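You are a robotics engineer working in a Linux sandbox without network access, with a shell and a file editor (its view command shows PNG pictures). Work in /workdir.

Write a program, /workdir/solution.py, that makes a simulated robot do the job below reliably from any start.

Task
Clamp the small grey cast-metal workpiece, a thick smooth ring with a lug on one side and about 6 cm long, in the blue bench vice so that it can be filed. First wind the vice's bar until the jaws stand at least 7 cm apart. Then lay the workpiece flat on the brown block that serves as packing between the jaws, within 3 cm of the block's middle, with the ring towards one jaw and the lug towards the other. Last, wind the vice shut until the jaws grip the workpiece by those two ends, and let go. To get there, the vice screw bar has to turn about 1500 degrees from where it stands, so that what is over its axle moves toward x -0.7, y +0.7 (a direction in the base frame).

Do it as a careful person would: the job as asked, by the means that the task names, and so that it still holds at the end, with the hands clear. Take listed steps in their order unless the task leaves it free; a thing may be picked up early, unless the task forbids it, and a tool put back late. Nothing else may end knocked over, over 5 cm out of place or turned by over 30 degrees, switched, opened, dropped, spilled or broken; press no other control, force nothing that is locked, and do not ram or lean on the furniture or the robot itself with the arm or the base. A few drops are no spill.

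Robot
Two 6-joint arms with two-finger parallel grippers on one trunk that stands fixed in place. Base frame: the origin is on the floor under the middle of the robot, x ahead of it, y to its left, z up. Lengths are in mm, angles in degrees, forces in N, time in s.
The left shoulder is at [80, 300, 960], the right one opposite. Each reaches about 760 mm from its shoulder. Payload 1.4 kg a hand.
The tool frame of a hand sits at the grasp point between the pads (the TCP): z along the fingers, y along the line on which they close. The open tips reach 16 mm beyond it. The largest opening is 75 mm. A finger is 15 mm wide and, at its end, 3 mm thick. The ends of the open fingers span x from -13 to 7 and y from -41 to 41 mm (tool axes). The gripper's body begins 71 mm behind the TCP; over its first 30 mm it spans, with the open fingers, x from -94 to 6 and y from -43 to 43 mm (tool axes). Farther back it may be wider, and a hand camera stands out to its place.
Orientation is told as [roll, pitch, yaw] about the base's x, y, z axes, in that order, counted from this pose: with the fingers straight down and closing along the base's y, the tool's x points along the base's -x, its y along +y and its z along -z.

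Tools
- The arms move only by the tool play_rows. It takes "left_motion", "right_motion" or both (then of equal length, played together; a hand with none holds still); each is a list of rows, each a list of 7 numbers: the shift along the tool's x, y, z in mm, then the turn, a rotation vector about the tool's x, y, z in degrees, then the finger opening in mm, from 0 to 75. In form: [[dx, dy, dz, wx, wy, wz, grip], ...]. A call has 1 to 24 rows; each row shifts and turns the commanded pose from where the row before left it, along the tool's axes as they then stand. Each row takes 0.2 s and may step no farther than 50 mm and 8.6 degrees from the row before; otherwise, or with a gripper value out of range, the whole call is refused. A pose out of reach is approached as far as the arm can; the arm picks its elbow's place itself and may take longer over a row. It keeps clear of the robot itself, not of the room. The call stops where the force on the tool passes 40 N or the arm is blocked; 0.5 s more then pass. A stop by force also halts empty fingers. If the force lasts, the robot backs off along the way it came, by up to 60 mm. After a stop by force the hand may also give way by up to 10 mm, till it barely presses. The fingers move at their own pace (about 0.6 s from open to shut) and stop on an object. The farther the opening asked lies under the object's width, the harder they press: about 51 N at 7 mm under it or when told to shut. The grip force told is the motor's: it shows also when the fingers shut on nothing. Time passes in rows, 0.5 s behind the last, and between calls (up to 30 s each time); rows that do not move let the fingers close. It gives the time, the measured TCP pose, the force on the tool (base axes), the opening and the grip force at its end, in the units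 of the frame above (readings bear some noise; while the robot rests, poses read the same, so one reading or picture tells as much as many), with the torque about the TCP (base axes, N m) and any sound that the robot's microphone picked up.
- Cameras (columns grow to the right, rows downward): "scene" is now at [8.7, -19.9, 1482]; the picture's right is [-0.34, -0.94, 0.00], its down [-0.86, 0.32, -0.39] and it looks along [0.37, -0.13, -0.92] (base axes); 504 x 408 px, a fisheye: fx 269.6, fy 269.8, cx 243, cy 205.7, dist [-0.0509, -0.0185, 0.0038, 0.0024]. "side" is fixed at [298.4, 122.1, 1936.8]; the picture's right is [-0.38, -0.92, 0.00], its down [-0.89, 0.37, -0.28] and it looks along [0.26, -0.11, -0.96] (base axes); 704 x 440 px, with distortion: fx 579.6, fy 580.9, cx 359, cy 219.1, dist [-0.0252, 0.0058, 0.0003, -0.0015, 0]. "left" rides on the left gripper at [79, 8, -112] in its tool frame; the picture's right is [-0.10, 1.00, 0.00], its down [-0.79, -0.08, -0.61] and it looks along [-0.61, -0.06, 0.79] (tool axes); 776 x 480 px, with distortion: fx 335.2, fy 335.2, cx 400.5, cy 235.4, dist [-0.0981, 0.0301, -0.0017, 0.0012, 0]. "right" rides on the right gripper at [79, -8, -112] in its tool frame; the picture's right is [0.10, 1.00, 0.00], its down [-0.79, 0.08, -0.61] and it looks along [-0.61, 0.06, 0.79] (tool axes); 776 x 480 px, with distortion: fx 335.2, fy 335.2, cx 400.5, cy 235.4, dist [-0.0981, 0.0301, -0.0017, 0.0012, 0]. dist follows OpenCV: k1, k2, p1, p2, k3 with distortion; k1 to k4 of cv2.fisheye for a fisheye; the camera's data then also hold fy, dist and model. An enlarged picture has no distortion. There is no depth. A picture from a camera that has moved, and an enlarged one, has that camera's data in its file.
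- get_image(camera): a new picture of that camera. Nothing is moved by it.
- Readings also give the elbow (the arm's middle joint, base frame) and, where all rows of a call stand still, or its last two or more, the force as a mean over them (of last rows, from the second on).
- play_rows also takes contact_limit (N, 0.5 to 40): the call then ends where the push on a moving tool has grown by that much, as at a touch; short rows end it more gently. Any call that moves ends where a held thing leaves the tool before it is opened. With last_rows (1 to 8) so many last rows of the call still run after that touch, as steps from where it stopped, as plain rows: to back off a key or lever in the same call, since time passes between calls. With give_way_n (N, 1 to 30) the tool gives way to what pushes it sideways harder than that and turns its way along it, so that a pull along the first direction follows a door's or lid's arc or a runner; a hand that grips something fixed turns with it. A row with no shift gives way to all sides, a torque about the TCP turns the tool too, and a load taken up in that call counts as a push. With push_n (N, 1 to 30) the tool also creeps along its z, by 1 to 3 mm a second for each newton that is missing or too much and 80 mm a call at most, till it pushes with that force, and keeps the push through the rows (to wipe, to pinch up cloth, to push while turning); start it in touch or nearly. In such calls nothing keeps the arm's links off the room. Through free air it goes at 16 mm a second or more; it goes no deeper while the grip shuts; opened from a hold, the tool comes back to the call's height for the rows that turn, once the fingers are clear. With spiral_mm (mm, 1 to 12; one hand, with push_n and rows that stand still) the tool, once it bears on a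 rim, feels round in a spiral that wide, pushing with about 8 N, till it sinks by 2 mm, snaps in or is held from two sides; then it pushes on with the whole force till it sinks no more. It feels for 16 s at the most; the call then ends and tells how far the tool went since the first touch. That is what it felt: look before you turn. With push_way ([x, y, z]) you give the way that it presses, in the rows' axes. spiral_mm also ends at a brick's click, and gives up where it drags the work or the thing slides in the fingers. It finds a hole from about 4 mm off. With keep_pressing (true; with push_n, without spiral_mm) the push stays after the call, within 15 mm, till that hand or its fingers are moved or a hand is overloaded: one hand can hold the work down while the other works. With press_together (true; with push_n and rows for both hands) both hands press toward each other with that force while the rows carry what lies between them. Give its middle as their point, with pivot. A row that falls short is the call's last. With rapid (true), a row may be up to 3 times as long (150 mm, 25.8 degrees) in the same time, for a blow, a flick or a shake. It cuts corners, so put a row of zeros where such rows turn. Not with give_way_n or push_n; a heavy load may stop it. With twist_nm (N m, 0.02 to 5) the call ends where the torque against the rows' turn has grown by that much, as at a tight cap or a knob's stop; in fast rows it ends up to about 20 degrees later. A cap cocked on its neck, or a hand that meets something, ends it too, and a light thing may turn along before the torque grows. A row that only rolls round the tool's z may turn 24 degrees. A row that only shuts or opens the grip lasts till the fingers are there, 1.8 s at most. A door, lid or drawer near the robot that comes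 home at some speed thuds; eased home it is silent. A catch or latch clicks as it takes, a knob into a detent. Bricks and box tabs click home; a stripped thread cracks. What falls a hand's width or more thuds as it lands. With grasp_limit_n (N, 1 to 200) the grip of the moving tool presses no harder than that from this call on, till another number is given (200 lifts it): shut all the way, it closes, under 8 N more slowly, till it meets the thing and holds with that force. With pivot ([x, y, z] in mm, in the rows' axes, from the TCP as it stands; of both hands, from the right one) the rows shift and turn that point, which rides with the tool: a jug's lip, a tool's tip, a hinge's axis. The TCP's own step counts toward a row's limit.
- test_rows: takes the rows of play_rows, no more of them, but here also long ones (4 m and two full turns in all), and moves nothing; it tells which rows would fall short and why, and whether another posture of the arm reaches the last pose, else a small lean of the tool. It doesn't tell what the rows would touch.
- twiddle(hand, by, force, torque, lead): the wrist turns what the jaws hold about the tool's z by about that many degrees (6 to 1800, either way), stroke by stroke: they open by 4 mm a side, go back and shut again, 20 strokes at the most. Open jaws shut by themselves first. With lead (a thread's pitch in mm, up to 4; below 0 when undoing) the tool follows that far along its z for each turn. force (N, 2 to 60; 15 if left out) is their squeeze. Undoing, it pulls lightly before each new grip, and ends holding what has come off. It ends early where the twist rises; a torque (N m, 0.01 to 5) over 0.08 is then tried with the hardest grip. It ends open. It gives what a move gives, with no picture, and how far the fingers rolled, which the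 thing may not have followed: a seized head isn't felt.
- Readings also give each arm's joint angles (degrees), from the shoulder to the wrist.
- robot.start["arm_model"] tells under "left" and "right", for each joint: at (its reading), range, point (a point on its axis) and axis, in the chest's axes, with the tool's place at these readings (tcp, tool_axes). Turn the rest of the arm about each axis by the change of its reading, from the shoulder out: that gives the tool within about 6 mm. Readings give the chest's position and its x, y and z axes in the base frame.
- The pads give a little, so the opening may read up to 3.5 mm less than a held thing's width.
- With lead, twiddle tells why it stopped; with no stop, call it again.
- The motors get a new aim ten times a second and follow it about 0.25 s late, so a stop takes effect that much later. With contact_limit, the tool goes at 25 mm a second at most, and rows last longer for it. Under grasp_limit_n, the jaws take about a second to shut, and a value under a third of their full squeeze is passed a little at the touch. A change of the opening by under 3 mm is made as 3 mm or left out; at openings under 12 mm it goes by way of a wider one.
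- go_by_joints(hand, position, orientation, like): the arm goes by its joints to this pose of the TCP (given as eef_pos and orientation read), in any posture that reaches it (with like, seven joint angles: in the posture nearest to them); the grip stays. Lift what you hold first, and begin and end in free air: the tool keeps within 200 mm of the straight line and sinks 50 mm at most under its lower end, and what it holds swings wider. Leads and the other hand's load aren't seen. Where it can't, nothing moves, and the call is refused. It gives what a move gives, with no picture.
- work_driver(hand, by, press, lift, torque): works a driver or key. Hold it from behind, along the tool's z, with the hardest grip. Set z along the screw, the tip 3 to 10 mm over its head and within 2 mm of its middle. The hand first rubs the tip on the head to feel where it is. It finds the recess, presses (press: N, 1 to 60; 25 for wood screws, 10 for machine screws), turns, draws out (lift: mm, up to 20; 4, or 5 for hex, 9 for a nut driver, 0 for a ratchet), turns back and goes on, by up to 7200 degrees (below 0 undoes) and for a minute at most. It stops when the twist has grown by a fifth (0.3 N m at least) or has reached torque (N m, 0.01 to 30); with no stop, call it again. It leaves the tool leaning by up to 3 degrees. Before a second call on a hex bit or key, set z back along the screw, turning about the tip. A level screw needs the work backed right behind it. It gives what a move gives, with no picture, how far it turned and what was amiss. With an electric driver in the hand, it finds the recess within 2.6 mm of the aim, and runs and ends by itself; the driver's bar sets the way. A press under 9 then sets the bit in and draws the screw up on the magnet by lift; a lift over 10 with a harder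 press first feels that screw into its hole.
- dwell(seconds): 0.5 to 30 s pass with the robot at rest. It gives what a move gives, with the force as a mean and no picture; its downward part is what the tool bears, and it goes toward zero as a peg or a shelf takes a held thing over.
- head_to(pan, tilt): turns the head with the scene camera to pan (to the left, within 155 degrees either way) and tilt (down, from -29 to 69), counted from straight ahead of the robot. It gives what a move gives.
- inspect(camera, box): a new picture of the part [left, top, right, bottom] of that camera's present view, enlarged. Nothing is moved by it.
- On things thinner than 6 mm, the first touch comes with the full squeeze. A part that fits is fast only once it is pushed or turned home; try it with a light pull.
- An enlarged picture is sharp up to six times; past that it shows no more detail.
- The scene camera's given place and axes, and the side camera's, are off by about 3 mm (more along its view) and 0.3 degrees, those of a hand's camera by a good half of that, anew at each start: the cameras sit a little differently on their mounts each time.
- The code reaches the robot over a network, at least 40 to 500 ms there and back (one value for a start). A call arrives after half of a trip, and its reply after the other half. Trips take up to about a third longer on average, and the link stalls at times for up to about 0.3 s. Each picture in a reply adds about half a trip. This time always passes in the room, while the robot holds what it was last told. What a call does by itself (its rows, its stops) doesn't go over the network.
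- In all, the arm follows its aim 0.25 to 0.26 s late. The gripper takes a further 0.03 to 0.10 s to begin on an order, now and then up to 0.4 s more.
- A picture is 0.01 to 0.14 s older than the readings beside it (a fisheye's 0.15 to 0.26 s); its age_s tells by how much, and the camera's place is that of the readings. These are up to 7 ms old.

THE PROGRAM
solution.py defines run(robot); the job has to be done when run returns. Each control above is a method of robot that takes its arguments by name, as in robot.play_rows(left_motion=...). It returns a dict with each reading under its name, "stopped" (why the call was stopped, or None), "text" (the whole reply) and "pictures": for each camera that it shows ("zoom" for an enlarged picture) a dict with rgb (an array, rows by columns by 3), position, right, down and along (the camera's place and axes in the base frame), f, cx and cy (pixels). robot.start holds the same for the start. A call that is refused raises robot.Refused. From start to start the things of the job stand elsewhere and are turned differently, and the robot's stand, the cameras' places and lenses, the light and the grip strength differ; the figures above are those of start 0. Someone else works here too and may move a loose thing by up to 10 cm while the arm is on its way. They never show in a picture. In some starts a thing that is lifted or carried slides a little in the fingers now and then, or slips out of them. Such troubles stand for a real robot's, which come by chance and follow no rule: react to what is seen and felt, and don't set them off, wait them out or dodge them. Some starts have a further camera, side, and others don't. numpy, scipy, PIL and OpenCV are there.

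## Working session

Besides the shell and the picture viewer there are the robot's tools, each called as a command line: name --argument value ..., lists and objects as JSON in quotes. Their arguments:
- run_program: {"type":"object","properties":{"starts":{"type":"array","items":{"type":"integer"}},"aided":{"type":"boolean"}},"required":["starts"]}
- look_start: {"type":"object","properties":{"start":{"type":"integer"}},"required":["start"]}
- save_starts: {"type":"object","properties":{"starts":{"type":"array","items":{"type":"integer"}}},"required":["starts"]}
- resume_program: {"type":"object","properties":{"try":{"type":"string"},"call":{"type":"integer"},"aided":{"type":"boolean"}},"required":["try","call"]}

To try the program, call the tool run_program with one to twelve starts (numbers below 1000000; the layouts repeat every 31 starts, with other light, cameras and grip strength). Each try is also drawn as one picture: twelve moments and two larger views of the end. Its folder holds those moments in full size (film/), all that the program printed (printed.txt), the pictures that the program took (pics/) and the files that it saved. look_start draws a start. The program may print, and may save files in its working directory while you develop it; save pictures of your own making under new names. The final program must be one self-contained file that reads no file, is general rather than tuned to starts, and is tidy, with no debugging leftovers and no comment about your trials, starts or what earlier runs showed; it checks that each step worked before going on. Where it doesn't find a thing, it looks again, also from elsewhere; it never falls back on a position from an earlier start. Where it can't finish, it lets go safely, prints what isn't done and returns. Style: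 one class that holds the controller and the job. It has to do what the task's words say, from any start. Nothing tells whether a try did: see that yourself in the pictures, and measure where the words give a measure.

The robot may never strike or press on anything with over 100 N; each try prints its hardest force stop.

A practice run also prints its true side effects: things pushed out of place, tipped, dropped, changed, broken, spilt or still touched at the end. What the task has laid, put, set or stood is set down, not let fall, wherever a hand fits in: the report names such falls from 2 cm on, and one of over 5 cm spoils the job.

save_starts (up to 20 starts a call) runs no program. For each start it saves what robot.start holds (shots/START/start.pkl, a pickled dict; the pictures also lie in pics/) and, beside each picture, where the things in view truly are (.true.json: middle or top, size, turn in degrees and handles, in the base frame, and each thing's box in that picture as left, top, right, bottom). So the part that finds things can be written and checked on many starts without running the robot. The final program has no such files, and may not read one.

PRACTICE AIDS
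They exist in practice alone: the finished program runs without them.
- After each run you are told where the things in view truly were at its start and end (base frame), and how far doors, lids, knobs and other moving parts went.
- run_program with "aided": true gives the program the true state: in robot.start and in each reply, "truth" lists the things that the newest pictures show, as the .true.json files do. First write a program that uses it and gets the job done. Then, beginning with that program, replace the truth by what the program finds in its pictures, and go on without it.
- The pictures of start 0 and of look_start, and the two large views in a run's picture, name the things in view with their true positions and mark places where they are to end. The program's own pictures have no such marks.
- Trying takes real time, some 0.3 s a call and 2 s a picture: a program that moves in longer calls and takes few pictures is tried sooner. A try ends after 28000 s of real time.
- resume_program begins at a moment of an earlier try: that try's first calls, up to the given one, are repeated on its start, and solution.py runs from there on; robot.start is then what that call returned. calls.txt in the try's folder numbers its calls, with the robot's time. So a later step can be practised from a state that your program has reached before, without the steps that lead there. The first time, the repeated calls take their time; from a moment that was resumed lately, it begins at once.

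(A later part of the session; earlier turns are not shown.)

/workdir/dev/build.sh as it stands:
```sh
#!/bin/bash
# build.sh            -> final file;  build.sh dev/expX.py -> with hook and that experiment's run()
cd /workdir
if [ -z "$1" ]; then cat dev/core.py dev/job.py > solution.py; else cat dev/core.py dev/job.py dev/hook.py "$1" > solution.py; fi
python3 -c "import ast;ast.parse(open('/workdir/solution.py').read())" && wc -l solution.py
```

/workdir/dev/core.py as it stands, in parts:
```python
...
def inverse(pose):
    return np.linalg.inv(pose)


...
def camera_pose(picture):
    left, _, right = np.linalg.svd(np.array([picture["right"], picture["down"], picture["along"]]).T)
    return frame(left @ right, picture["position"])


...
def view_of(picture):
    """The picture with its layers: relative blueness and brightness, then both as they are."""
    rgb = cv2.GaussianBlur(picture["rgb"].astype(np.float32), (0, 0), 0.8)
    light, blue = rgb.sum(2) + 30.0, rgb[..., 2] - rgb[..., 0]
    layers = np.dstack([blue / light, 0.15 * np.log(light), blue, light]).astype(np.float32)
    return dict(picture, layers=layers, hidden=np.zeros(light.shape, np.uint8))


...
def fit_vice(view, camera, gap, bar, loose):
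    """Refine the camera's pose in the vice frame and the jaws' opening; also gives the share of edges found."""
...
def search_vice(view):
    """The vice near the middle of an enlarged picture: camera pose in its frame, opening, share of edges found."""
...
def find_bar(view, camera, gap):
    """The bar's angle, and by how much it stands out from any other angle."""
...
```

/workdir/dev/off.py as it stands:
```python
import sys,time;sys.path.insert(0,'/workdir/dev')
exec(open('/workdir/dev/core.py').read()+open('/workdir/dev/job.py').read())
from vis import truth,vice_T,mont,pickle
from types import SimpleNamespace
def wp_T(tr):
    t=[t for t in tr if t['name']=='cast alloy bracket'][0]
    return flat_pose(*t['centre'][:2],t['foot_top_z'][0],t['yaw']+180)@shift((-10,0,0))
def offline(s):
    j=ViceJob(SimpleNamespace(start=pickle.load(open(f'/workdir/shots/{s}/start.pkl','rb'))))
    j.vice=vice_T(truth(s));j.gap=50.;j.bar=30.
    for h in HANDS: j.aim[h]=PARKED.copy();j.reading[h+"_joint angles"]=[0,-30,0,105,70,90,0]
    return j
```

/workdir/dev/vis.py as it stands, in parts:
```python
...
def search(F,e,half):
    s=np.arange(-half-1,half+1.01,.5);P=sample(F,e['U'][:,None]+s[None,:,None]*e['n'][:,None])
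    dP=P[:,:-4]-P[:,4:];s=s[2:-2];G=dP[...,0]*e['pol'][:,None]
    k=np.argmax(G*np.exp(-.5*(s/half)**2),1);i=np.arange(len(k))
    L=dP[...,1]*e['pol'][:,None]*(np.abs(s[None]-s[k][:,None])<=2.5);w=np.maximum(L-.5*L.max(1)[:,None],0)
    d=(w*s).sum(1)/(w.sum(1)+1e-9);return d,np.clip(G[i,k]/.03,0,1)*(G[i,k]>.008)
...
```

run_program --starts '[524,525,526,527,528,529,530,100003,250017,487654,731209,999331]'

```text
start 524: the program ran to its end; ended at 228 s after 134 calls; force stops 0; side effects: none; picture: runs/039_start524/film.png
truly, at the start (base frame, mm): vice screw bar middle [392.0, 4.0, 914.0], turned to 3000.0 degrees (shut 0.0, open 200.0); cast alloy bracket middle [684.0, -92.0, 877.0], turned 180.0 degrees; sanding block middle [461.0, -65.0, 945.0], turned -135.0 degrees; red sorting tray middle [354.0, -523.0, 978.0], turned -135.0 degrees; vice jaw middle [445.0, -49.0, 938.0], slid to 50.0 (shut 0.0, open 80.0); yellow sorting tray middle [258.0, -619.0, 978.0], turned -131.0 degrees; axle nut middle [670.0, 62.0, 878.0], turned -45.0 degrees; front wheel axle middle [735.0, 127.0, 878.0], turned -45.0 degrees; degreaser spray bottle middle [502.0, -658.0, 1072.0], turned -135.0 degrees; rusty exhaust hanger middle [799.0, -233.0, 885.0], turned -60.0 degrees; top tool cabinet drawer middle [203.0, -670.0, 863.0], slid to 0.0 (shut 0.0, open 375.0); bench grinder switch middle [831.0, -364.0, 896.0], turned to -7.0 degrees (shut -7.0, open 7.0); greasy drive sprocket middle [778.0, 85.0, 873.0], turned -135.0 degrees; second tool cabinet drawer middle [203.0, -670.0, 755.0], slid to 0.0 (shut 0.0, open 375.0); degreaser spray bottle trigger middle [524.0, -636.0, 1140.0], turned to -0.0 degrees (shut 0.0, open 20.0)
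truly, at the end (base frame, mm): vice screw bar middle [386.0, 10.0, 914.0], turned to 3534.9 degrees (shut 0.0, open 200.0); cast alloy bracket middle [462.0, -59.0, 969.0], turned 135.0 degrees; sanding block middle [455.0, -58.0, 945.0], turned -135.0 degrees; red sorting tray middle [354.0, -523.0, 978.0], turned -135.0 degrees; yellow sorting tray middle [258.0, -619.0, 978.0], turned -131.0 degrees; vice jaw middle [439.0, -43.0, 938.0], slid to 58.9 (shut 0.0, open 80.0); degreaser spray bottle trigger middle [524.0, -636.0, 1140.0], turned to -0.0 degrees (shut 0.0, open 20.0); degreaser spray bottle middle [502.0, -658.0, 1072.0], turned -135.0 degrees; top tool cabinet drawer middle [203.0, -670.0, 863.0], slid to 0.0 (shut 0.0, open 375.0)
truly, parts that move: vice screw bar turns from 0 (shut) to 200 (open) degrees: 3000 at the start, 3000 to 4497.4 on the way, 3534.9 at the end; vice jaw slides from 0 (shut) to 80 (open) mm: 50 at the start, 50 to 75 on the way, 58.9 at the end; top tool cabinet drawer slides from 0 (shut) to 375 (open) mm: 0 at the start, 0 to 0 on the way, 0 at the end; bench grinder switch turns from -7 (shut) to 7 (open) degrees: -7 at the start, -7 to -7 on the way, -7 at the end; second tool cabinet drawer slides from 0 (shut) to 375 (open) mm: 0 at the start, 0 to 0 on the way, 0 at the end; degreaser spray bottle trigger turns from 0 (shut) to 20 (open) degrees: -0 at the start, -0 to -0 on the way, -0 at the end; kitchen scale tare button slides from 0 (shut) to 2 (open) mm: -0 at the start, -0 to -0 on the way, -0 at the end; bench grinder wheels turns from 0 (shut) to 180 (open) degrees: 0 at the start, 0 to 0 on the way, 0 at the end
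The workpiece is clamped in the vice.

start 525: the program ran to its end; ended at 189 s after 122 calls; force stops 0; side effects: none; picture: runs/039_start525/film.png
truly, at the start (base frame, mm): vice screw bar middle [475.0, -70.0, 914.0], turned to 3000.0 degrees (shut 0.0, open 200.0); cast alloy bracket middle [763.0, 177.0, 877.0], turned 172.0 degrees; sanding block middle [572.0, -70.0, 945.0], turned -90.0 degrees; front wheel axle middle [630.0, 259.0, 878.0], turned 0.0 degrees; axle nut middle [630.0, 167.0, 878.0], turned 0.0 degrees; vice jaw middle [550.0, -70.0, 938.0], slid to 50.0 (shut 0.0, open 80.0); greasy drive sprocket middle [690.0, 260.0, 873.0], turned -90.0 degrees
truly, at the end (base frame, mm): vice screw bar middle [466.0, -70.0, 914.0], turned to 3532.8 degrees (shut 0.0, open 200.0); cast alloy bracket middle [568.0, -54.0, 969.0], turned -180.0 degrees; sanding block middle [563.0, -69.0, 945.0], turned -89.0 degrees; front wheel axle middle [630.0, 259.0, 878.0], turned 0.0 degrees; axle nut middle [630.0, 167.0, 878.0], turned 0.0 degrees; vice jaw middle [541.0, -70.0, 938.0], slid to 58.9 (shut 0.0, open 80.0)
truly, parts that move: vice screw bar turns from 0 (shut) to 200 (open) degrees: 3000 at the start, 3000 to 4484.1 on the way, 3532.8 at the end; vice jaw slides from 0 (shut) to 80 (open) mm: 50 at the start, 50 to 74.7 on the way, 58.9 at the end; kitchen scale tare button slides from 0 (shut) to 2 (open) mm: -0 at the start, -0 to -0 on the way, -0 at the end; bench grinder switch turns from -7 (shut) to 7 (open) degrees: -7 at the start, -7 to -7 on the way, -7 at the end; bench grinder wheels turns from 0 (shut) to 180 (open) degrees: 0 at the start, 0 to 0 on the way, 0 at the end
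The workpiece is clamped in the vice.

start 526: the program ran to its end; ended at 271 s after 140 calls; force stops 0; side effects: none; picture: runs/039_start526/film.png
truly, at the start (base frame, mm): vice screw bar middle [475.0, -170.0, 914.0], turned to 3000.0 degrees (shut 0.0, open 200.0); cast alloy bracket middle [674.0, -27.0, 877.0], turned -93.0 degrees; sanding block middle [572.0, -170.0, 945.0], turned -90.0 degrees; vice jaw middle [550.0, -170.0, 938.0], slid to 50.0 (shut 0.0, open 80.0); front wheel axle middle [630.0, 159.0, 878.0], turned 0.0 degrees; greasy drive sprocket middle [690.0, 160.0, 873.0], turned -90.0 degrees; axle nut middle [630.0, 67.0, 878.0], turned 0.0 degrees
truly, at the end (base frame, mm): vice screw bar middle [466.0, -170.0, 914.0], turned to 3532.5 degrees (shut 0.0, open 200.0); cast alloy bracket middle [569.0, -175.0, 969.0], turned 0.0 degrees; sanding block middle [563.0, -170.0, 945.0], turned -90.0 degrees; front wheel axle middle [630.0, 159.0, 878.0], turned 0.0 degrees
truly, parts that move: vice screw bar turns from 0 (shut) to 200 (open) degrees: 3000 at the start, 3000 to 4485.4 on the way, 3532.5 at the end; vice jaw slides from 0 (shut) to 80 (open) mm: 50 at the start, 50 to 74.8 on the way, 58.9 at the end; kitchen scale tare button slides from 0 (shut) to 2 (open) mm: -0 at the start, -0 to -0 on the way, -0 at the end; bench grinder switch turns from -7 (shut) to 7 (open) degrees: -7 at the start, -7 to -7 on the way, -7 at the end
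The workpiece is clamped in the vice.

start 527: the program ran to its end; ended at 239 s after 160 calls; force stops 0; side effects: none; picture: runs/039_start527/film.png
truly, at the start (base frame, mm): vice screw bar middle [562.0, -32.0, 914.0], turned to 3000.0 degrees (shut 0.0, open 200.0); cast alloy bracket middle [704.0, 238.0, 877.0], turned 139.0 degrees; sanding block middle [631.0, 37.0, 945.0], turned -45.0 degrees; front wheel axle middle [439.0, 310.0, 878.0], turned 45.0 degrees; greasy drive sprocket middle [481.0, 354.0, 873.0], turned -45.0 degrees; axle nut middle [504.0, 245.0, 878.0], turned 45.0 degrees; kitchen scale tare button middle [622.0, 431.0, 887.0], slid to -0.0 (shut 0.0, open 2.0); vice jaw middle [615.0, 21.0, 938.0], slid to 50.0 (shut 0.0, open 80.0); kitchen scale middle [643.0, 530.0, 877.0], turned -45.0 degrees; round engine cover middle [466.0, 697.0, 877.0], turned -25.0 degrees
truly, at the end (base frame, mm): vice screw bar middle [556.0, -38.0, 914.0], turned to 3533.8 degrees (shut 0.0, open 200.0); cast alloy bracket middle [620.0, 43.0, 969.0], turned 45.0 degrees; sanding block middle [624.0, 30.0, 945.0], turned -45.0 degrees; front wheel axle middle [439.0, 310.0, 878.0], turned 45.0 degrees; greasy drive sprocket middle [481.0, 354.0, 873.0], turned -45.0 degrees; axle nut middle [504.0, 245.0, 878.0], turned 45.0 degrees; kitchen scale tare button middle [622.0, 431.0, 887.0], slid to -0.0 (shut 0.0, open 2.0); round engine cover middle [466.0, 697.0, 877.0], turned -25.0 degrees
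truly, parts that move: vice screw bar turns from 0 (shut) to 200 (open) degrees: 3000 at the start, 3000 to 4488.4 on the way, 3533.8 at the end; kitchen scale tare button slides from 0 (shut) to 2 (open) mm: -0 at the start, -0 to -0 on the way, -0 at the end; vice jaw slides from 0 (shut) to 80 (open) mm: 50 at the start, 50 to 74.8 on the way, 58.9 at the end; bench grinder switch turns from -7 (shut) to 7 (open) degrees: -7 at the start, -7 to -7 on the way, -7 at the end; bench grinder wheels turns from 0 (shut) to 180 (open) degrees: 0 at the start, 0 to 0 on the way, 0 at the end
The workpiece is clamped in the vice.

start 528: the program ran to its end; ended at 170 s after 117 calls; force stops 0; side effects: none; picture: runs/039_start528/film.png
truly, at the start (base frame, mm): vice screw bar middle [425.0, -70.0, 914.0], turned to 3000.0 degrees (shut 0.0, open 200.0); cast alloy bracket middle [577.0, 62.0, 877.0], turned 106.0 degrees; sanding block middle [522.0, -70.0, 945.0], turned -90.0 degrees; front wheel axle middle [580.0, 259.0, 878.0], turned 0.0 degrees; axle nut middle [580.0, 167.0, 878.0], turned 0.0 degrees; greasy drive sprocket middle [640.0, 260.0, 873.0], turned -90.0 degrees; vice jaw middle [500.0, -70.0, 938.0], slid to 50.0 (shut 0.0, open 80.0); kitchen scale tare button middle [794.0, 215.0, 887.0], slid to -0.0 (shut 0.0, open 2.0); red sorting tray middle [770.0, -470.0, 978.0], turned -90.0 degrees
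truly, at the end (base frame, mm): vice screw bar middle [416.0, -70.0, 914.0], turned to 3532.2 degrees (shut 0.0, open 200.0); cast alloy bracket middle [518.0, -54.0, 969.0], turned -180.0 degrees; sanding block middle [513.0, -70.0, 945.0], turned -90.0 degrees; front wheel axle middle [580.0, 259.0, 878.0], turned 0.0 degrees; axle nut middle [580.0, 167.0, 878.0], turned 0.0 degrees; greasy drive sprocket middle [640.0, 260.0, 873.0], turned -90.0 degrees; vice jaw middle [491.0, -70.0, 938.0], slid to 58.9 (shut 0.0, open 80.0)
truly, parts that move: vice screw bar turns from 0 (shut) to 200 (open) degrees: 3000 at the start, 3000 to 4490 on the way, 3532.2 at the end; vice jaw slides from 0 (shut) to 80 (open) mm: 50 at the start, 50 to 74.8 on the way, 58.9 at the end; kitchen scale tare button slides from 0 (shut) to 2 (open) mm: -0 at the start, -0 to -0 on the way, -0 at the end; bench grinder switch turns from -7 (shut) to 7 (open) degrees: -7 at the start, -7 to -7 on the way, -7 at the end
The workpiece is clamped in the vice.

start 529: the program ran to its end; ended at 234 s after 155 calls; force stops 0; side effects: none; picture: runs/039_start529/film.png
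truly, at the start (base frame, mm): vice screw bar middle [392.0, 4.0, 914.0], turned to 3000.0 degrees (shut 0.0, open 200.0); cast alloy bracket middle [654.0, -133.0, 877.0], turned -100.0 degrees; sanding block middle [461.0, -65.0, 945.0], turned -135.0 degrees; red sorting tray middle [354.0, -523.0, 978.0], turned -135.0 degrees; vice jaw middle [445.0, -49.0, 938.0], slid to 50.0 (shut 0.0, open 80.0); yellow sorting tray middle [258.0, -619.0, 978.0], turned -131.0 degrees; axle nut middle [670.0, 62.0, 878.0], turned -45.0 degrees; front wheel axle middle [735.0, 127.0, 878.0], turned -45.0 degrees; degreaser spray bottle middle [502.0, -658.0, 1072.0], turned -135.0 degrees; rusty exhaust hanger middle [799.0, -233.0, 885.0], turned -60.0 degrees; top tool cabinet drawer middle [203.0, -670.0, 863.0], slid to 0.0 (shut 0.0, open 375.0); bench grinder switch middle [831.0, -364.0, 896.0], turned to -7.0 degrees (shut -7.0, open 7.0); greasy drive sprocket middle [778.0, 85.0, 873.0], turned -135.0 degrees; second tool cabinet drawer middle [203.0, -670.0, 755.0], slid to 0.0 (shut 0.0, open 375.0); degreaser spray bottle trigger middle [524.0, -636.0, 1140.0], turned to -0.0 degrees (shut 0.0, open 20.0)
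truly, at the end (base frame, mm): vice screw bar middle [386.0, 10.0, 914.0], turned to 3533.0 degrees (shut 0.0, open 200.0); cast alloy bracket middle [458.0, -63.0, 969.0], turned -45.0 degrees; sanding block middle [455.0, -58.0, 945.0], turned -135.0 degrees; red sorting tray middle [354.0, -523.0, 978.0], turned -135.0 degrees; vice jaw middle [439.0, -43.0, 938.0], slid to 58.9 (shut 0.0, open 80.0); yellow sorting tray middle [258.0, -619.0, 978.0], turned -131.0 degrees; degreaser spray bottle trigger middle [524.0, -636.0, 1140.0], turned to -0.0 degrees (shut 0.0, open 20.0); degreaser spray bottle middle [502.0, -658.0, 1072.0], turned -135.0 degrees; top tool cabinet drawer middle [203.0, -670.0, 863.0], slid to 0.0 (shut 0.0, open 375.0); green sorting tray middle [163.0, -714.0, 978.0], turned -127.0 degrees
truly, parts that move: vice screw bar turns from 0 (shut) to 200 (open) degrees: 3000 at the start, 3000 to 4499.2 on the way, 3533 at the end; vice jaw slides from 0 (shut) to 80 (open) mm: 50 at the start, 50 to 75 on the way, 58.9 at the end; top tool cabinet drawer slides from 0 (shut) to 375 (open) mm: 0 at the start, 0 to 0 on the way, 0 at the end; bench grinder switch turns from -7 (shut) to 7 (open) degrees: -7 at the start, -7 to -7 on the way, -7 at the end; second tool cabinet drawer slides from 0 (shut) to 375 (open) mm: 0 at the start, 0 to 0 on the way, 0 at the end; degreaser spray bottle trigger turns from 0 (shut) to 20 (open) degrees: -0 at the start, -0 to -0 on the way, -0 at the end; kitchen scale tare button slides from 0 (shut) to 2 (open) mm: -0 at the start, -0 to -0 on the way, -0 at the end; bench grinder wheels turns from 0 (shut) to 180 (open) degrees: 0 at the start, 0 to 0 on the way, 0 at the end
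The workpiece is clamped in the vice.

start 530: the program ran to its end; ended at 198 s after 116 calls; force stops 0; side effects: none; picture: runs/039_start530/film.png
truly, at the start (base frame, mm): vice screw bar middle [425.0, -120.0, 914.0], turned to 3000.0 degrees (shut 0.0, open 200.0); cast alloy bracket middle [612.0, -1.0, 877.0], turned 167.0 degrees; sanding block middle [522.0, -120.0, 945.0], turned -90.0 degrees; front wheel axle middle [580.0, 209.0, 878.0], turned 0.0 degrees; vice jaw middle [500.0, -120.0, 938.0], slid to 50.0 (shut 0.0, open 80.0); axle nut middle [580.0, 117.0, 878.0], turned 0.0 degrees; greasy drive sprocket middle [640.0, 210.0, 873.0], turned -90.0 degrees; kitchen scale tare button middle [794.0, 165.0, 887.0], slid to -0.0 (shut 0.0, open 2.0); red sorting tray middle [770.0, -520.0, 978.0], turned -90.0 degrees
truly, at the end (base frame, mm): vice screw bar middle [416.0, -120.0, 914.0], turned to 3545.0 degrees (shut 0.0, open 200.0); cast alloy bracket middle [518.0, -120.0, 969.0], turned 178.0 degrees; sanding block middle [513.0, -120.0, 945.0], turned -90.0 degrees; front wheel axle middle [580.0, 209.0, 878.0], turned 0.0 degrees; axle nut middle [580.0, 117.0, 878.0], turned 0.0 degrees; vice jaw middle [490.0, -120.0, 938.0], slid to 59.1 (shut 0.0, open 80.0); greasy drive sprocket middle [640.0, 210.0, 873.0], turned -90.0 degrees
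truly, parts that move: vice screw bar turns from 0 (shut) to 200 (open) degrees: 3000 at the start, 3000 to 4489.4 on the way, 3545 at the end; vice jaw slides from 0 (shut) to 80 (open) mm: 50 at the start, 50 to 74.8 on the way, 59.1 at the end; kitchen scale tare button slides from 0 (shut) to 2 (open) mm: -0 at the start, -0 to -0 on the way, -0 at the end; bench grinder switch turns from -7 (shut) to 7 (open) degrees: -7 at the start, -7 to -7 on the way, -7 at the end
The workpiece is clamped in the vice.

start 100003: the program ran to its end; ended at 237 s after 142 calls; force stops 0; side effects: none; picture: runs/039_start100003/film.png
truly, at the start (base frame, mm): vice screw bar middle [392.0, 4.0, 914.0], turned to 3000.0 degrees (shut 0.0, open 200.0); cast alloy bracket middle [684.0, -92.0, 877.0], turned 180.0 degrees; sanding block middle [461.0, -65.0, 945.0], turned -135.0 degrees; red sorting tray middle [354.0, -523.0, 978.0], turned -135.0 degrees; vice jaw middle [445.0, -49.0, 938.0], slid to 50.0 (shut 0.0, open 80.0); yellow sorting tray middle [258.0, -619.0, 978.0], turned -131.0 degrees; axle nut middle [670.0, 62.0, 878.0], turned -45.0 degrees; front wheel axle middle [735.0, 127.0, 878.0], turned -45.0 degrees; degreaser spray bottle middle [502.0, -658.0, 1072.0], turned -135.0 degrees; rusty exhaust hanger middle [799.0, -233.0, 885.0], turned -60.0 degrees; top tool cabinet drawer middle [203.0, -670.0, 863.0], slid to 0.0 (shut 0.0, open 375.0); greasy drive sprocket middle [778.0, 85.0, 873.0], turned -135.0 degrees; bench grinder switch middle [831.0, -364.0, 896.0], turned to -7.0 degrees (shut -7.0, open 7.0); second tool cabinet drawer middle [203.0, -670.0, 755.0], slid to 0.0 (shut 0.0, open 375.0); degreaser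 spray bottle trigger middle [524.0, -636.0, 1140.0], turned to -0.0 degrees (shut 0.0, open 20.0)
truly, at the end (base frame, mm): vice screw bar middle [386.0, 10.0, 914.0], turned to 3554.7 degrees (shut 0.0, open 200.0); cast alloy bracket middle [460.0, -61.0, 969.0], turned 132.0 degrees; sanding block middle [454.0, -58.0, 945.0], turned -135.0 degrees; red sorting tray middle [354.0, -523.0, 978.0], turned -135.0 degrees; yellow sorting tray middle [258.0, -619.0, 978.0], turned -131.0 degrees; vice jaw middle [439.0, -43.0, 938.0], slid to 59.2 (shut 0.0, open 80.0); degreaser spray bottle trigger middle [524.0, -636.0, 1140.0], turned to -0.0 degrees (shut 0.0, open 20.0); degreaser spray bottle middle [502.0, -658.0, 1072.0], turned -135.0 degrees; top tool cabinet drawer middle [203.0, -670.0, 863.0], slid to 0.0 (shut 0.0, open 375.0); green sorting tray middle [163.0, -714.0, 978.0], turned -127.0 degrees
truly, parts that move: vice screw bar turns from 0 (shut) to 200 (open) degrees: 3000 at the start, 3000 to 4487.7 on the way, 3554.7 at the end; vice jaw slides from 0 (shut) to 80 (open) mm: 50 at the start, 50 to 74.8 on the way, 59.2 at the end; top tool cabinet drawer slides from 0 (shut) to 375 (open) mm: 0 at the start, 0 to 0 on the way, 0 at the end; bench grinder switch turns from -7 (shut) to 7 (open) degrees: -7 at the start, -7 to -7 on the way, -7 at the end; second tool cabinet drawer slides from 0 (shut) to 375 (open) mm: 0 at the start, 0 to 0 on the way, 0 at the end; degreaser spray bottle trigger turns from 0 (shut) to 20 (open) degrees: -0 at the start, -0 to -0 on the way, -0 at the end; kitchen scale tare button slides from 0 (shut) to 2 (open) mm: -0 at the start, -0 to -0 on the way, -0 at the end; bench grinder wheels turns from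 0 (shut) to 180 (open) degrees: 0 at the start, 0 to 0 on the way, 0 at the end
The workpiece is clamped in the vice.

start 250017: the program ran to its end; ended at 210 s after 136 calls; force stops 0; side effects: none; picture: runs/039_start250017/film.png
truly, at the start (base frame, mm): vice screw bar middle [392.0, 4.0, 914.0], turned to 3000.0 degrees (shut 0.0, open 200.0); cast alloy bracket middle [654.0, -133.0, 877.0], turned -100.0 degrees; sanding block middle [461.0, -65.0, 945.0], turned -135.0 degrees; red sorting tray middle [354.0, -523.0, 978.0], turned -135.0 degrees; vice jaw middle [445.0, -49.0, 938.0], slid to 50.0 (shut 0.0, open 80.0); yellow sorting tray middle [258.0, -619.0, 978.0], turned -131.0 degrees; axle nut middle [670.0, 62.0, 878.0], turned -45.0 degrees; front wheel axle middle [735.0, 127.0, 878.0], turned -45.0 degrees; rusty exhaust hanger middle [799.0, -233.0, 885.0], turned -60.0 degrees; degreaser spray bottle middle [502.0, -658.0, 1072.0], turned -135.0 degrees; top tool cabinet drawer middle [203.0, -670.0, 863.0], slid to 0.0 (shut 0.0, open 375.0); bench grinder switch middle [831.0, -364.0, 896.0], turned to -7.0 degrees (shut -7.0, open 7.0); greasy drive sprocket middle [778.0, 85.0, 873.0], turned -135.0 degrees; degreaser spray bottle trigger middle [524.0, -636.0, 1140.0], turned to -0.0 degrees (shut 0.0, open 20.0); second tool cabinet drawer middle [203.0, -670.0, 755.0], slid to 0.0 (shut 0.0, open 375.0)
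truly, at the end (base frame, mm): vice screw bar middle [386.0, 10.0, 914.0], turned to 3532.8 degrees (shut 0.0, open 200.0); cast alloy bracket middle [458.0, -63.0, 969.0], turned -45.0 degrees; sanding block middle [455.0, -59.0, 945.0], turned -135.0 degrees; red sorting tray middle [354.0, -523.0, 978.0], turned -135.0 degrees; vice jaw middle [439.0, -43.0, 938.0], slid to 58.9 (shut 0.0, open 80.0); yellow sorting tray middle [258.0, -619.0, 978.0], turned -131.0 degrees; degreaser spray bottle trigger middle [524.0, -636.0, 1140.0], turned to -0.0 degrees (shut 0.0, open 20.0); degreaser spray bottle middle [502.0, -658.0, 1072.0], turned -135.0 degrees; top tool cabinet drawer middle [203.0, -670.0, 863.0], slid to 0.0 (shut 0.0, open 375.0); green sorting tray middle [163.0, -714.0, 978.0], turned -127.0 degrees
truly, parts that move: vice screw bar turns from 0 (shut) to 200 (open) degrees: 3000 at the start, 3000 to 4493 on the way, 3532.8 at the end; vice jaw slides from 0 (shut) to 80 (open) mm: 50 at the start, 50 to 74.9 on the way, 58.9 at the end; top tool cabinet drawer slides from 0 (shut) to 375 (open) mm: 0 at the start, 0 to 0 on the way, 0 at the end; bench grinder switch turns from -7 (shut) to 7 (open) degrees: -7 at the start, -7 to -7 on the way, -7 at the end; degreaser spray bottle trigger turns from 0 (shut) to 20 (open) degrees: -0 at the start, -0 to -0 on the way, -0 at the end; second tool cabinet drawer slides from 0 (shut) to 375 (open) mm: 0 at the start, 0 to 0 on the way, 0 at the end; kitchen scale tare button slides from 0 (shut) to 2 (open) mm: -0 at the start, -0 to -0 on the way, -0 at the end; bench grinder wheels turns from 0 (shut) to 180 (open) degrees: 0 at the start, 0 to 0 on the way, 0 at the end
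The workpiece is clamped in the vice.

start 487654: the program ran to its end; ended at 275 s after 174 calls; force stops 0; side effects: none; picture: runs/039_start487654/film.png
truly, at the start (base frame, mm): vice screw bar middle [633.0, -103.0, 914.0], turned to 3000.0 degrees (shut 0.0, open 200.0); cast alloy bracket middle [702.0, 147.0, 877.0], turned 68.0 degrees; sanding block middle [701.0, -34.0, 945.0], turned -45.0 degrees; front wheel axle middle [510.0, 240.0, 878.0], turned 45.0 degrees; greasy drive sprocket middle [552.0, 283.0, 873.0], turned -45.0 degrees; axle nut middle [575.0, 175.0, 878.0], turned 45.0 degrees; vice jaw middle [686.0, -50.0, 938.0], slid to 50.0 (shut 0.0, open 80.0); kitchen scale tare button middle [692.0, 360.0, 887.0], slid to -0.0 (shut 0.0, open 2.0); round engine cover middle [536.0, 627.0, 877.0], turned -25.0 degrees; kitchen scale middle [714.0, 460.0, 877.0], turned -45.0 degrees
truly, at the end (base frame, mm): vice screw bar middle [626.0, -109.0, 914.0], turned to 3533.0 degrees (shut 0.0, open 200.0); cast alloy bracket middle [700.0, -38.0, 969.0], turned 45.0 degrees; sanding block middle [694.0, -36.0, 945.0], turned -41.0 degrees; front wheel axle middle [510.0, 240.0, 878.0], turned 45.0 degrees; greasy drive sprocket middle [552.0, 283.0, 873.0], turned -45.0 degrees; axle nut middle [575.0, 175.0, 878.0], turned 45.0 degrees; round engine cover middle [536.0, 627.0, 877.0], turned -25.0 degrees
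truly, parts that move: vice screw bar turns from 0 (shut) to 200 (open) degrees: 3000 at the start, 3000 to 4486.7 on the way, 3533 at the end; vice jaw slides from 0 (shut) to 80 (open) mm: 50 at the start, 50 to 74.8 on the way, 58.9 at the end; kitchen scale tare button slides from 0 (shut) to 2 (open) mm: -0 at the start, -0 to -0 on the way, -0 at the end; bench grinder switch turns from -7 (shut) to 7 (open) degrees: -7 at the start, -7 to -7 on the way, -7 at the end; bench grinder wheels turns from 0 (shut) to 180 (open) degrees: 0 at the start, 0 to 0 on the way, 0 at the end
The workpiece is clamped in the vice.

start 731209: the program ran to its end; ended at 173 s after 115 calls; force stops 0; side effects: none; picture: runs/039_start731209/film.png
truly, at the start (base frame, mm): vice screw bar middle [425.0, -170.0, 914.0], turned to 3000.0 degrees (shut 0.0, open 200.0); cast alloy bracket middle [614.0, -27.0, 877.0], turned 26.0 degrees; sanding block middle [522.0, -170.0, 945.0], turned -90.0 degrees; vice jaw middle [500.0, -170.0, 938.0], slid to 50.0 (shut 0.0, open 80.0); front wheel axle middle [580.0, 159.0, 878.0], turned 0.0 degrees; greasy drive sprocket middle [640.0, 160.0, 873.0], turned -90.0 degrees; axle nut middle [580.0, 67.0, 878.0], turned 0.0 degrees; kitchen scale tare button middle [794.0, 115.0, 887.0], slid to -0.0 (shut 0.0, open 2.0)
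truly, at the end (base frame, mm): vice screw bar middle [416.0, -170.0, 914.0], turned to 3533.1 degrees (shut 0.0, open 200.0); cast alloy bracket middle [519.0, -169.0, 969.0], turned 0.0 degrees; sanding block middle [513.0, -170.0, 945.0], turned -90.0 degrees; front wheel axle middle [580.0, 159.0, 878.0], turned 0.0 degrees; vice jaw middle [491.0, -170.0, 938.0], slid to 58.9 (shut 0.0, open 80.0); axle nut middle [580.0, 67.0, 878.0], turned 0.0 degrees
truly, parts that move: vice screw bar turns from 0 (shut) to 200 (open) degrees: 3000 at the start, 3000 to 4307.8 on the way, 3533.1 at the end; vice jaw slides from 0 (shut) to 80 (open) mm: 50 at the start, 50 to 71.8 on the way, 58.9 at the end; kitchen scale tare button slides from 0 (shut) to 2 (open) mm: -0 at the start, -0 to -0 on the way, -0 at the end; bench grinder switch turns from -7 (shut) to 7 (open) degrees: -7 at the start, -7 to -7 on the way, -7 at the end
The workpiece is clamped in the vice.

start 999331: the program ran to its end; ended at 191 s after 117 calls; force stops 0; side effects: none; picture: runs/039_start999331/film.png
truly, at the start (base frame, mm): vice screw bar middle [421.0, 180.0, 914.0], turned to 3000.0 degrees (shut 0.0, open 200.0); cast alloy bracket middle [536.0, 477.0, 877.0], turned 97.0 degrees; sanding block middle [489.0, 249.0, 945.0], turned -45.0 degrees; axle nut middle [363.0, 457.0, 878.0], turned 45.0 degrees; vice jaw middle [473.0, 233.0, 938.0], slid to 50.0 (shut 0.0, open 80.0); front wheel axle middle [298.0, 523.0, 878.0], turned 45.0 degrees; greasy drive sprocket middle [339.0, 566.0, 873.0], turned -45.0 degrees; kitchen scale tare button middle [480.0, 643.0, 887.0], slid to -0.0 (shut 0.0, open 2.0)
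truly, at the end (base frame, mm): vice screw bar middle [414.0, 174.0, 914.0], turned to 3533.0 degrees (shut 0.0, open 200.0); cast alloy bracket middle [490.0, 244.0, 969.0], turned 45.0 degrees; sanding block middle [484.0, 242.0, 945.0], turned -45.0 degrees; front wheel axle middle [298.0, 523.0, 878.0], turned 45.0 degrees; axle nut middle [363.0, 457.0, 878.0], turned 45.0 degrees; greasy drive sprocket middle [339.0, 566.0, 873.0], turned -45.0 degrees; kitchen scale tare button middle [480.0, 643.0, 887.0], slid to -0.0 (shut 0.0, open 2.0); vice jaw middle [467.0, 227.0, 938.0], slid to 58.9 (shut 0.0, open 80.0)
truly, parts that move: vice screw bar turns from 0 (shut) to 200 (open) degrees: 3000 at the start, 3000 to 4495.4 on the way, 3533 at the end; vice jaw slides from 0 (shut) to 80 (open) mm: 50 at the start, 50 to 74.9 on the way, 58.9 at the end; kitchen scale tare button slides from 0 (shut) to 2 (open) mm: -0 at the start, -0 to -0 on the way, -0 at the end; bench grinder switch turns from -7 (shut) to 7 (open) degrees: -7 at the start, -7 to -7 on the way, -7 at the end; bench grinder wheels turns from 0 (shut) to 180 (open) degrees: 0 at the start, 0 to 0 on the way, 0 at the end
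The workpiece is clamped in the vice.
```

```bash
cd /workdir && export OMP_NUM_THREADS=1 && python3 - <<'E'
import re,glob,numpy as np
d=[]
for f in sorted(glob.glob('runs/03[345]_*/trace.txt')):
    for m in re.finditer(r'measure_vice: ([\d.]+), ([\d.]+), \[([\d.]+), ([\d.]+)\]',open(f).read()):
        d.append((float(m[1]),float(m[4])))
d=np.array(d); print(len(d))
if len(d):
    o=d[d[:,1]>68]; print('open',len(o),(o[:,0]-o[:,1]).round(1))
g=[]
for f in sorted(glob.glob('runs/03[345]_*/trace.txt')):
    t=open(f).read()
    m=re.search(r'measure_vice: ([\d.]+), ([\d.]+)',t)
    if m: g.append(float(m[1]))
print(sorted(g))
E
ls runs/039_start731209 runs/039_start731209/pics | head -50; grep -n "inspect\|head_to" runs/039_start731209/calls.txt | cut -c1-150 | head -20; head -5 runs/035_start425/trace.txt
```

```text
0
[52.7, 76.0, 76.0, 76.1, 76.1, 76.1, 76.3, 76.3, 76.4, 76.4, 76.5, 76.5, 76.6, 76.6, 76.6, 76.6, 76.7, 76.7, 76.7, 76.7, 76.8, 76.8, 76.8, 76.9, 76.9, 77.0, 77.0, 77.0, 77.0, 77.1, 77.1, 77.2, 77.3, 77.4, 77.5, 78.7]
runs/039_start731209:
calls.txt
film
film.png
pics
printed.txt
solution.py

runs/039_start731209/pics:
000_left.json
000_left.png
000_right.json
000_right.png
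000_scene.json
000_scene.png
000_side.json
000_side.png
010_scene.json
010_scene.png
011_zoom.json
011_zoom.png
013_scene.json
013_scene.png
014_zoom.json
014_zoom.png
019_left.json
019_left.png
021_left.json
021_left.png
055_zoom.json
055_zoom.png
056_zoom.json
056_zoom.png
057_zoom.json
057_zoom.png
060_right.json
060_right.png
072_right.json
072_right.png
085_zoom.json
085_zoom.png
089_left.json
089_left.png
091_left.json
091_left.png
120_zoom.json
120_zoom.png
124_left.json
124_left.png
126_left.json
7:7 11.4 s head_to
9:9 11.6 s inspect
10:10 14.7 s head_to
12:12 14.9 s inspect
44:44 69.3 s inspect
45:45 69.8 s inspect
46:46 72.8 s inspect
68:68 106.1 s inspect
98:98 150.4 s inspect
115:115 173.1 s inspect
#12 t=16 find_vice: [ 546.3, -124.4, 866.6, 0. , 0. , -0.5], 52.0, 28.5
#12 t=16 plan_crank: left, [ 8.5, -1.5, -5. ], [ 1.7, 9.8, -0. ]
   hand fit: found 0.94 cam miss [-12.2   3.    1.7  -0.8   0.7  -1.7] tcp miss [-7.1 -2.6 -6.4] sigma [0.9 0.9 0.9 0.2 0.2 0.2]
#16 t=24 sight_vice: left, [-0.3, 0.2, 0.8, -0.8, 0.7, -2.1, -3.4, -0.6, -1.3]
   hand fit: found 0.81 cam miss [-1.  -1.8 -0.5 -0.   0.3 -0. ] tcp miss [ 0.8  1.6 -0.3] sigma [1.4 1.1 1.1 0.2 0.4 0.3]
```

```bash
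cd /workdir && export OMP_NUM_THREADS=1 && grep -h "find_vice" runs/03[345]_*/trace.txt | awk -F'], ' '{print $2}' | cut -d, -f1 | sort -n | tr '\n' ' '; echo; ls dev/*.py | tr '\n' ' '; sed -n 1,60p dev/t_plan.py; cat runs/039_start731209/pics/055_zoom.json | head -c 600
```

```text
50.4 50.5 50.7 50.7 50.7 50.8 51.6 51.7 51.8 51.8 51.9 51.9 51.9 51.9 52.0 52.1 52.1 52.1 52.1 52.1 52.1 52.1 52.2 52.2 52.2 52.2 52.3 52.3 52.3 52.4 52.5 52.5 52.5 52.5 52.6 52.7 
dev/ba.py dev/core.py dev/core_before_tidy.py dev/e1.py dev/e2.py dev/e6.py dev/ed.py dev/exp1.py dev/exp10.py dev/exp11.py dev/exp2.py dev/exp3.py dev/exp4.py dev/exp5.py dev/exp6.py dev/exp7.py dev/exp8.py dev/exp9.py dev/final_037.py dev/full.py dev/hook.py dev/job.py dev/job_before_tidy.py dev/kin.py dev/mk_held.py dev/mk_set.py dev/mk_sight.py dev/mv.py dev/off.py dev/resume.py dev/t1.py dev/t2.py dev/t21.py dev/t3.py dev/t4.py dev/t5.py dev/t6.py dev/t_17.py dev/t_blk.py dev/t_cab.py dev/t_cab2.py dev/t_crank.py dev/t_crank2.py dev/t_drag.py dev/t_ear.py dev/t_err.py dev/t_fail.py dev/t_flat.py dev/t_fr.py dev/t_fr2.py dev/t_fr3.py dev/t_gap.py dev/t_geo.py dev/t_hand.py dev/t_hook.py dev/t_jam.py dev/t_jam2.py dev/t_k.py dev/t_lay.py dev/t_log.py dev/t_meas.py dev/t_moved.py dev/t_n2.py dev/t_nudge.py dev/t_one.py dev/t_over.py dev/t_plan.py dev/t_probe.py dev/t_probe2.py dev/t_put.py dev/t_r2.py dev/t_random.py dev/t_re.py dev/t_reach.py dev/t_route.py dev/t_routes.py dev/t_rows.py dev/t_set.py dev/t_skew.py dev/t_stand.py dev/t_sum.py dev/t_tip.py dev/t_top.py dev/t_txt.py dev/t_yaw.py dev/vis.py from off import *
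np.set_printoptions(precision=0,suppress=True,linewidth=200)
L=pickle.load(open('/workdir/runs/008_start4/log.pkl','rb'));e=L[-1]
ref=offline(4);vars(ref).update({k:v for k,v in e['state'].items() if k in('vice','scene_to_vice','gap','bar')})
v=view_of(e['reply']['pictures']['zoom'])
def prepared(s,gap=77.):
    j=offline(s);j.wish=dict(j.aim);j.gap=gap;j.bar=90.
    j.look_at=lambda *a:(dict(v,hidden=v['hidden'].copy()),ref.scene_to_vice@camera_pose(v))
    j.piece=inverse(ref.vice)@wp_T(truth(4));j.survey_bench()
    j.piece=inverse(j.vice)@wp_T(truth(s));j.piece[2,3]=0
    return j
def show(st): return '%s %s az%.0f t%.0f l%.0f'%(st.hand[0],st.place,wrap(st.azimuth),st.tilt,st.lift)
if __name__=='__main__':
  for s in [int(a) for a in sys.argv[1:]] or range(31):
    j=prepared(s);t=time.time();out=[]
    print(s,'yaw %.0f'%heading(j.piece[:3,0]),end=' ')
    for k in range(5):
        pick,put,yaw,cost,st=j.plan_move()
        if k==0: print('best stage',j.stages[st.argmin()],st.min().round(),'%.1fs'%(time.time()-t))
        if not np.isfinite(cost):
            print('    none')
            if k: break
            j.piece=flat_pose(*j.stages[st.argmin()],heading(j.piece[:3,0]));continue
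        print('    %.0f:'%cost,show(pick),'->',show(put),'yaw',yaw)
        j.piece=flat_pose(*put.place,yaw)
        if put.place[2] and yaw%180==0: break
{"position": [33.9, -9.8, 1507.6], "right": [-0.1223, -0.9925, 0.0], "down": [-0.7136, 0.088, -0.695], "along": [0.6898, -0.085, -0.719], "f": 1247.0, "cx": 85.3, "cy": 207.5, "age_s": 0.253}
```

View /workdir/runs/039_start731209/pics/014_zoom.png

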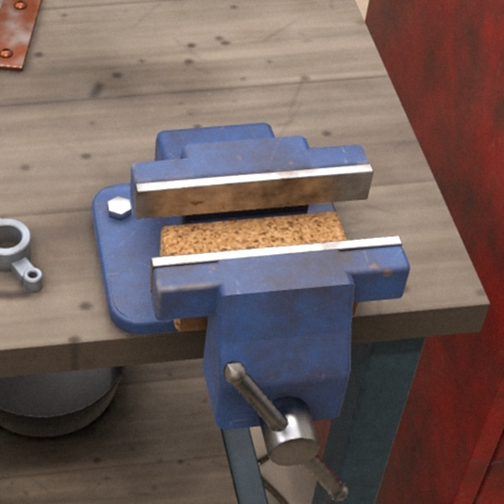

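```bash
cd /workdir/dev && export OMP_NUM_THREADS=1 && cat > t_gap2.py <<'E'
from off import *
import json,sys,glob
from PIL import Image
def pic(f):
    d=json.load(open(f[:-4]+'.json'));d['rgb']=np.array(Image.open(f).convert('RGB'));return view_of(d)
for run in sys.argv[1:]:
    zs=sorted(glob.glob(f'/workdir/runs/{run}/pics/*_zoom.png'))
    v=pic(zs[0]);cam,gap,found=search_vice(v)
    s2v=cam@inverse(camera_pose(v))
    v=pic(zs[1]);cam=s2v@camera_pose(v)
    fits=[fit_vice(v,cam,gap+w,None,True) for w in (-5.,0.,5.)]
    print(run,'first %.1f %.2f'%(gap,found),'second',[('%.1f %.2f'%f[1:]) for f in fits],end=' ')
    cam,gap,found=max(fits,key=lambda f:f[2]);s2v=cam@inverse(camera_pose(v))
    fits=[fit_vice(v,cam,g,None,False) for g in np.arange(44.,62,3)]
    print('tight %.1f %.2f'%max(fits,key=lambda f:f[2])[1:],'bar',find_bar(v,cam,gap)[0],end=' ')
    v=pic(zs[2]);cam=s2v@camera_pose(v)
    fits=[fit_vice(v,cam,g,None,False) for g in np.arange(35.,84,3)]
    print('opened %.1f %.2f'%max(fits,key=lambda f:f[2])[1:],flush=True)
E
python3 t_gap2.py 039_start731209 037_start508
```

```text
039_start731209 first 52.7 0.86 second ['52.5 0.86', '52.6 0.85', '52.6 0.85'] tight 52.4 0.85 bar 30.0 opened 74.3 0.85
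037_start508 first 52.5 0.86 second ['52.2 0.85', '52.2 0.85', '52.2 0.85'] tight 52.2 0.85 bar 30.0 opened 77.0 0.84
```

```bash
cd /workdir && dev/build.sh /workdir/dev/full.py && cat dev/full.py
```

```text
1744 solution.py


def run(robot):
    import io, contextlib
    spy = Spy(robot)
    j = spy.job = ViceJob(spy)
    text = io.StringIO()
    with contextlib.redirect_stdout(text):
        try:
            j.run()
        except Exception:
            traceback.print_exc(file=text)
    open("trace.txt", "w").write(text.getvalue())
    print("\n".join(line[:150] for line in text.getvalue().split("\n") if not line.startswith(("#", "  ")))[-700:])
    for e in spy.log:
        e["state"].pop("stations", None)
    spy.save()
```

run_program --starts '[731209]'

```text
start 731209: the program ran to its end; ended at 175 s after 115 calls; force stops 0; side effects: none; picture: runs/040_start731209/film.png
truly, at the start (base frame, mm): vice screw bar middle [425.0, -170.0, 914.0], turned to 3000.0 degrees (shut 0.0, open 200.0); cast alloy bracket middle [614.0, -27.0, 877.0], turned 26.0 degrees; sanding block middle [522.0, -170.0, 945.0], turned -90.0 degrees; vice jaw middle [500.0, -170.0, 938.0], slid to 50.0 (shut 0.0, open 80.0); front wheel axle middle [580.0, 159.0, 878.0], turned 0.0 degrees; greasy drive sprocket middle [640.0, 160.0, 873.0], turned -90.0 degrees; axle nut middle [580.0, 67.0, 878.0], turned 0.0 degrees; kitchen scale tare button middle [794.0, 115.0, 887.0], slid to -0.0 (shut 0.0, open 2.0)
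truly, at the end (base frame, mm): vice screw bar middle [416.0, -170.0, 914.0], turned to 3533.6 degrees (shut 0.0, open 200.0); cast alloy bracket middle [519.0, -169.0, 969.0], turned 0.0 degrees; sanding block middle [513.0, -170.0, 945.0], turned -90.0 degrees; front wheel axle middle [580.0, 159.0, 878.0], turned 0.0 degrees; axle nut middle [580.0, 67.0, 878.0], turned 0.0 degrees; vice jaw middle [491.0, -170.0, 938.0], slid to 58.9 (shut 0.0, open 80.0)
truly, parts that move: vice screw bar turns from 0 (shut) to 200 (open) degrees: 3000 at the start, 3000 to 4488.6 on the way, 3533.6 at the end; vice jaw slides from 0 (shut) to 80 (open) mm: 50 at the start, 50 to 74.8 on the way, 58.9 at the end; kitchen scale tare button slides from 0 (shut) to 2 (open) mm: -0 at the start, -0 to -0 on the way, -0 at the end; bench grinder switch turns from -7 (shut) to 7 (open) degrees: -7 at the start, -7 to -7 on the way, -7 at the end
The workpiece is clamped in the vice.
```

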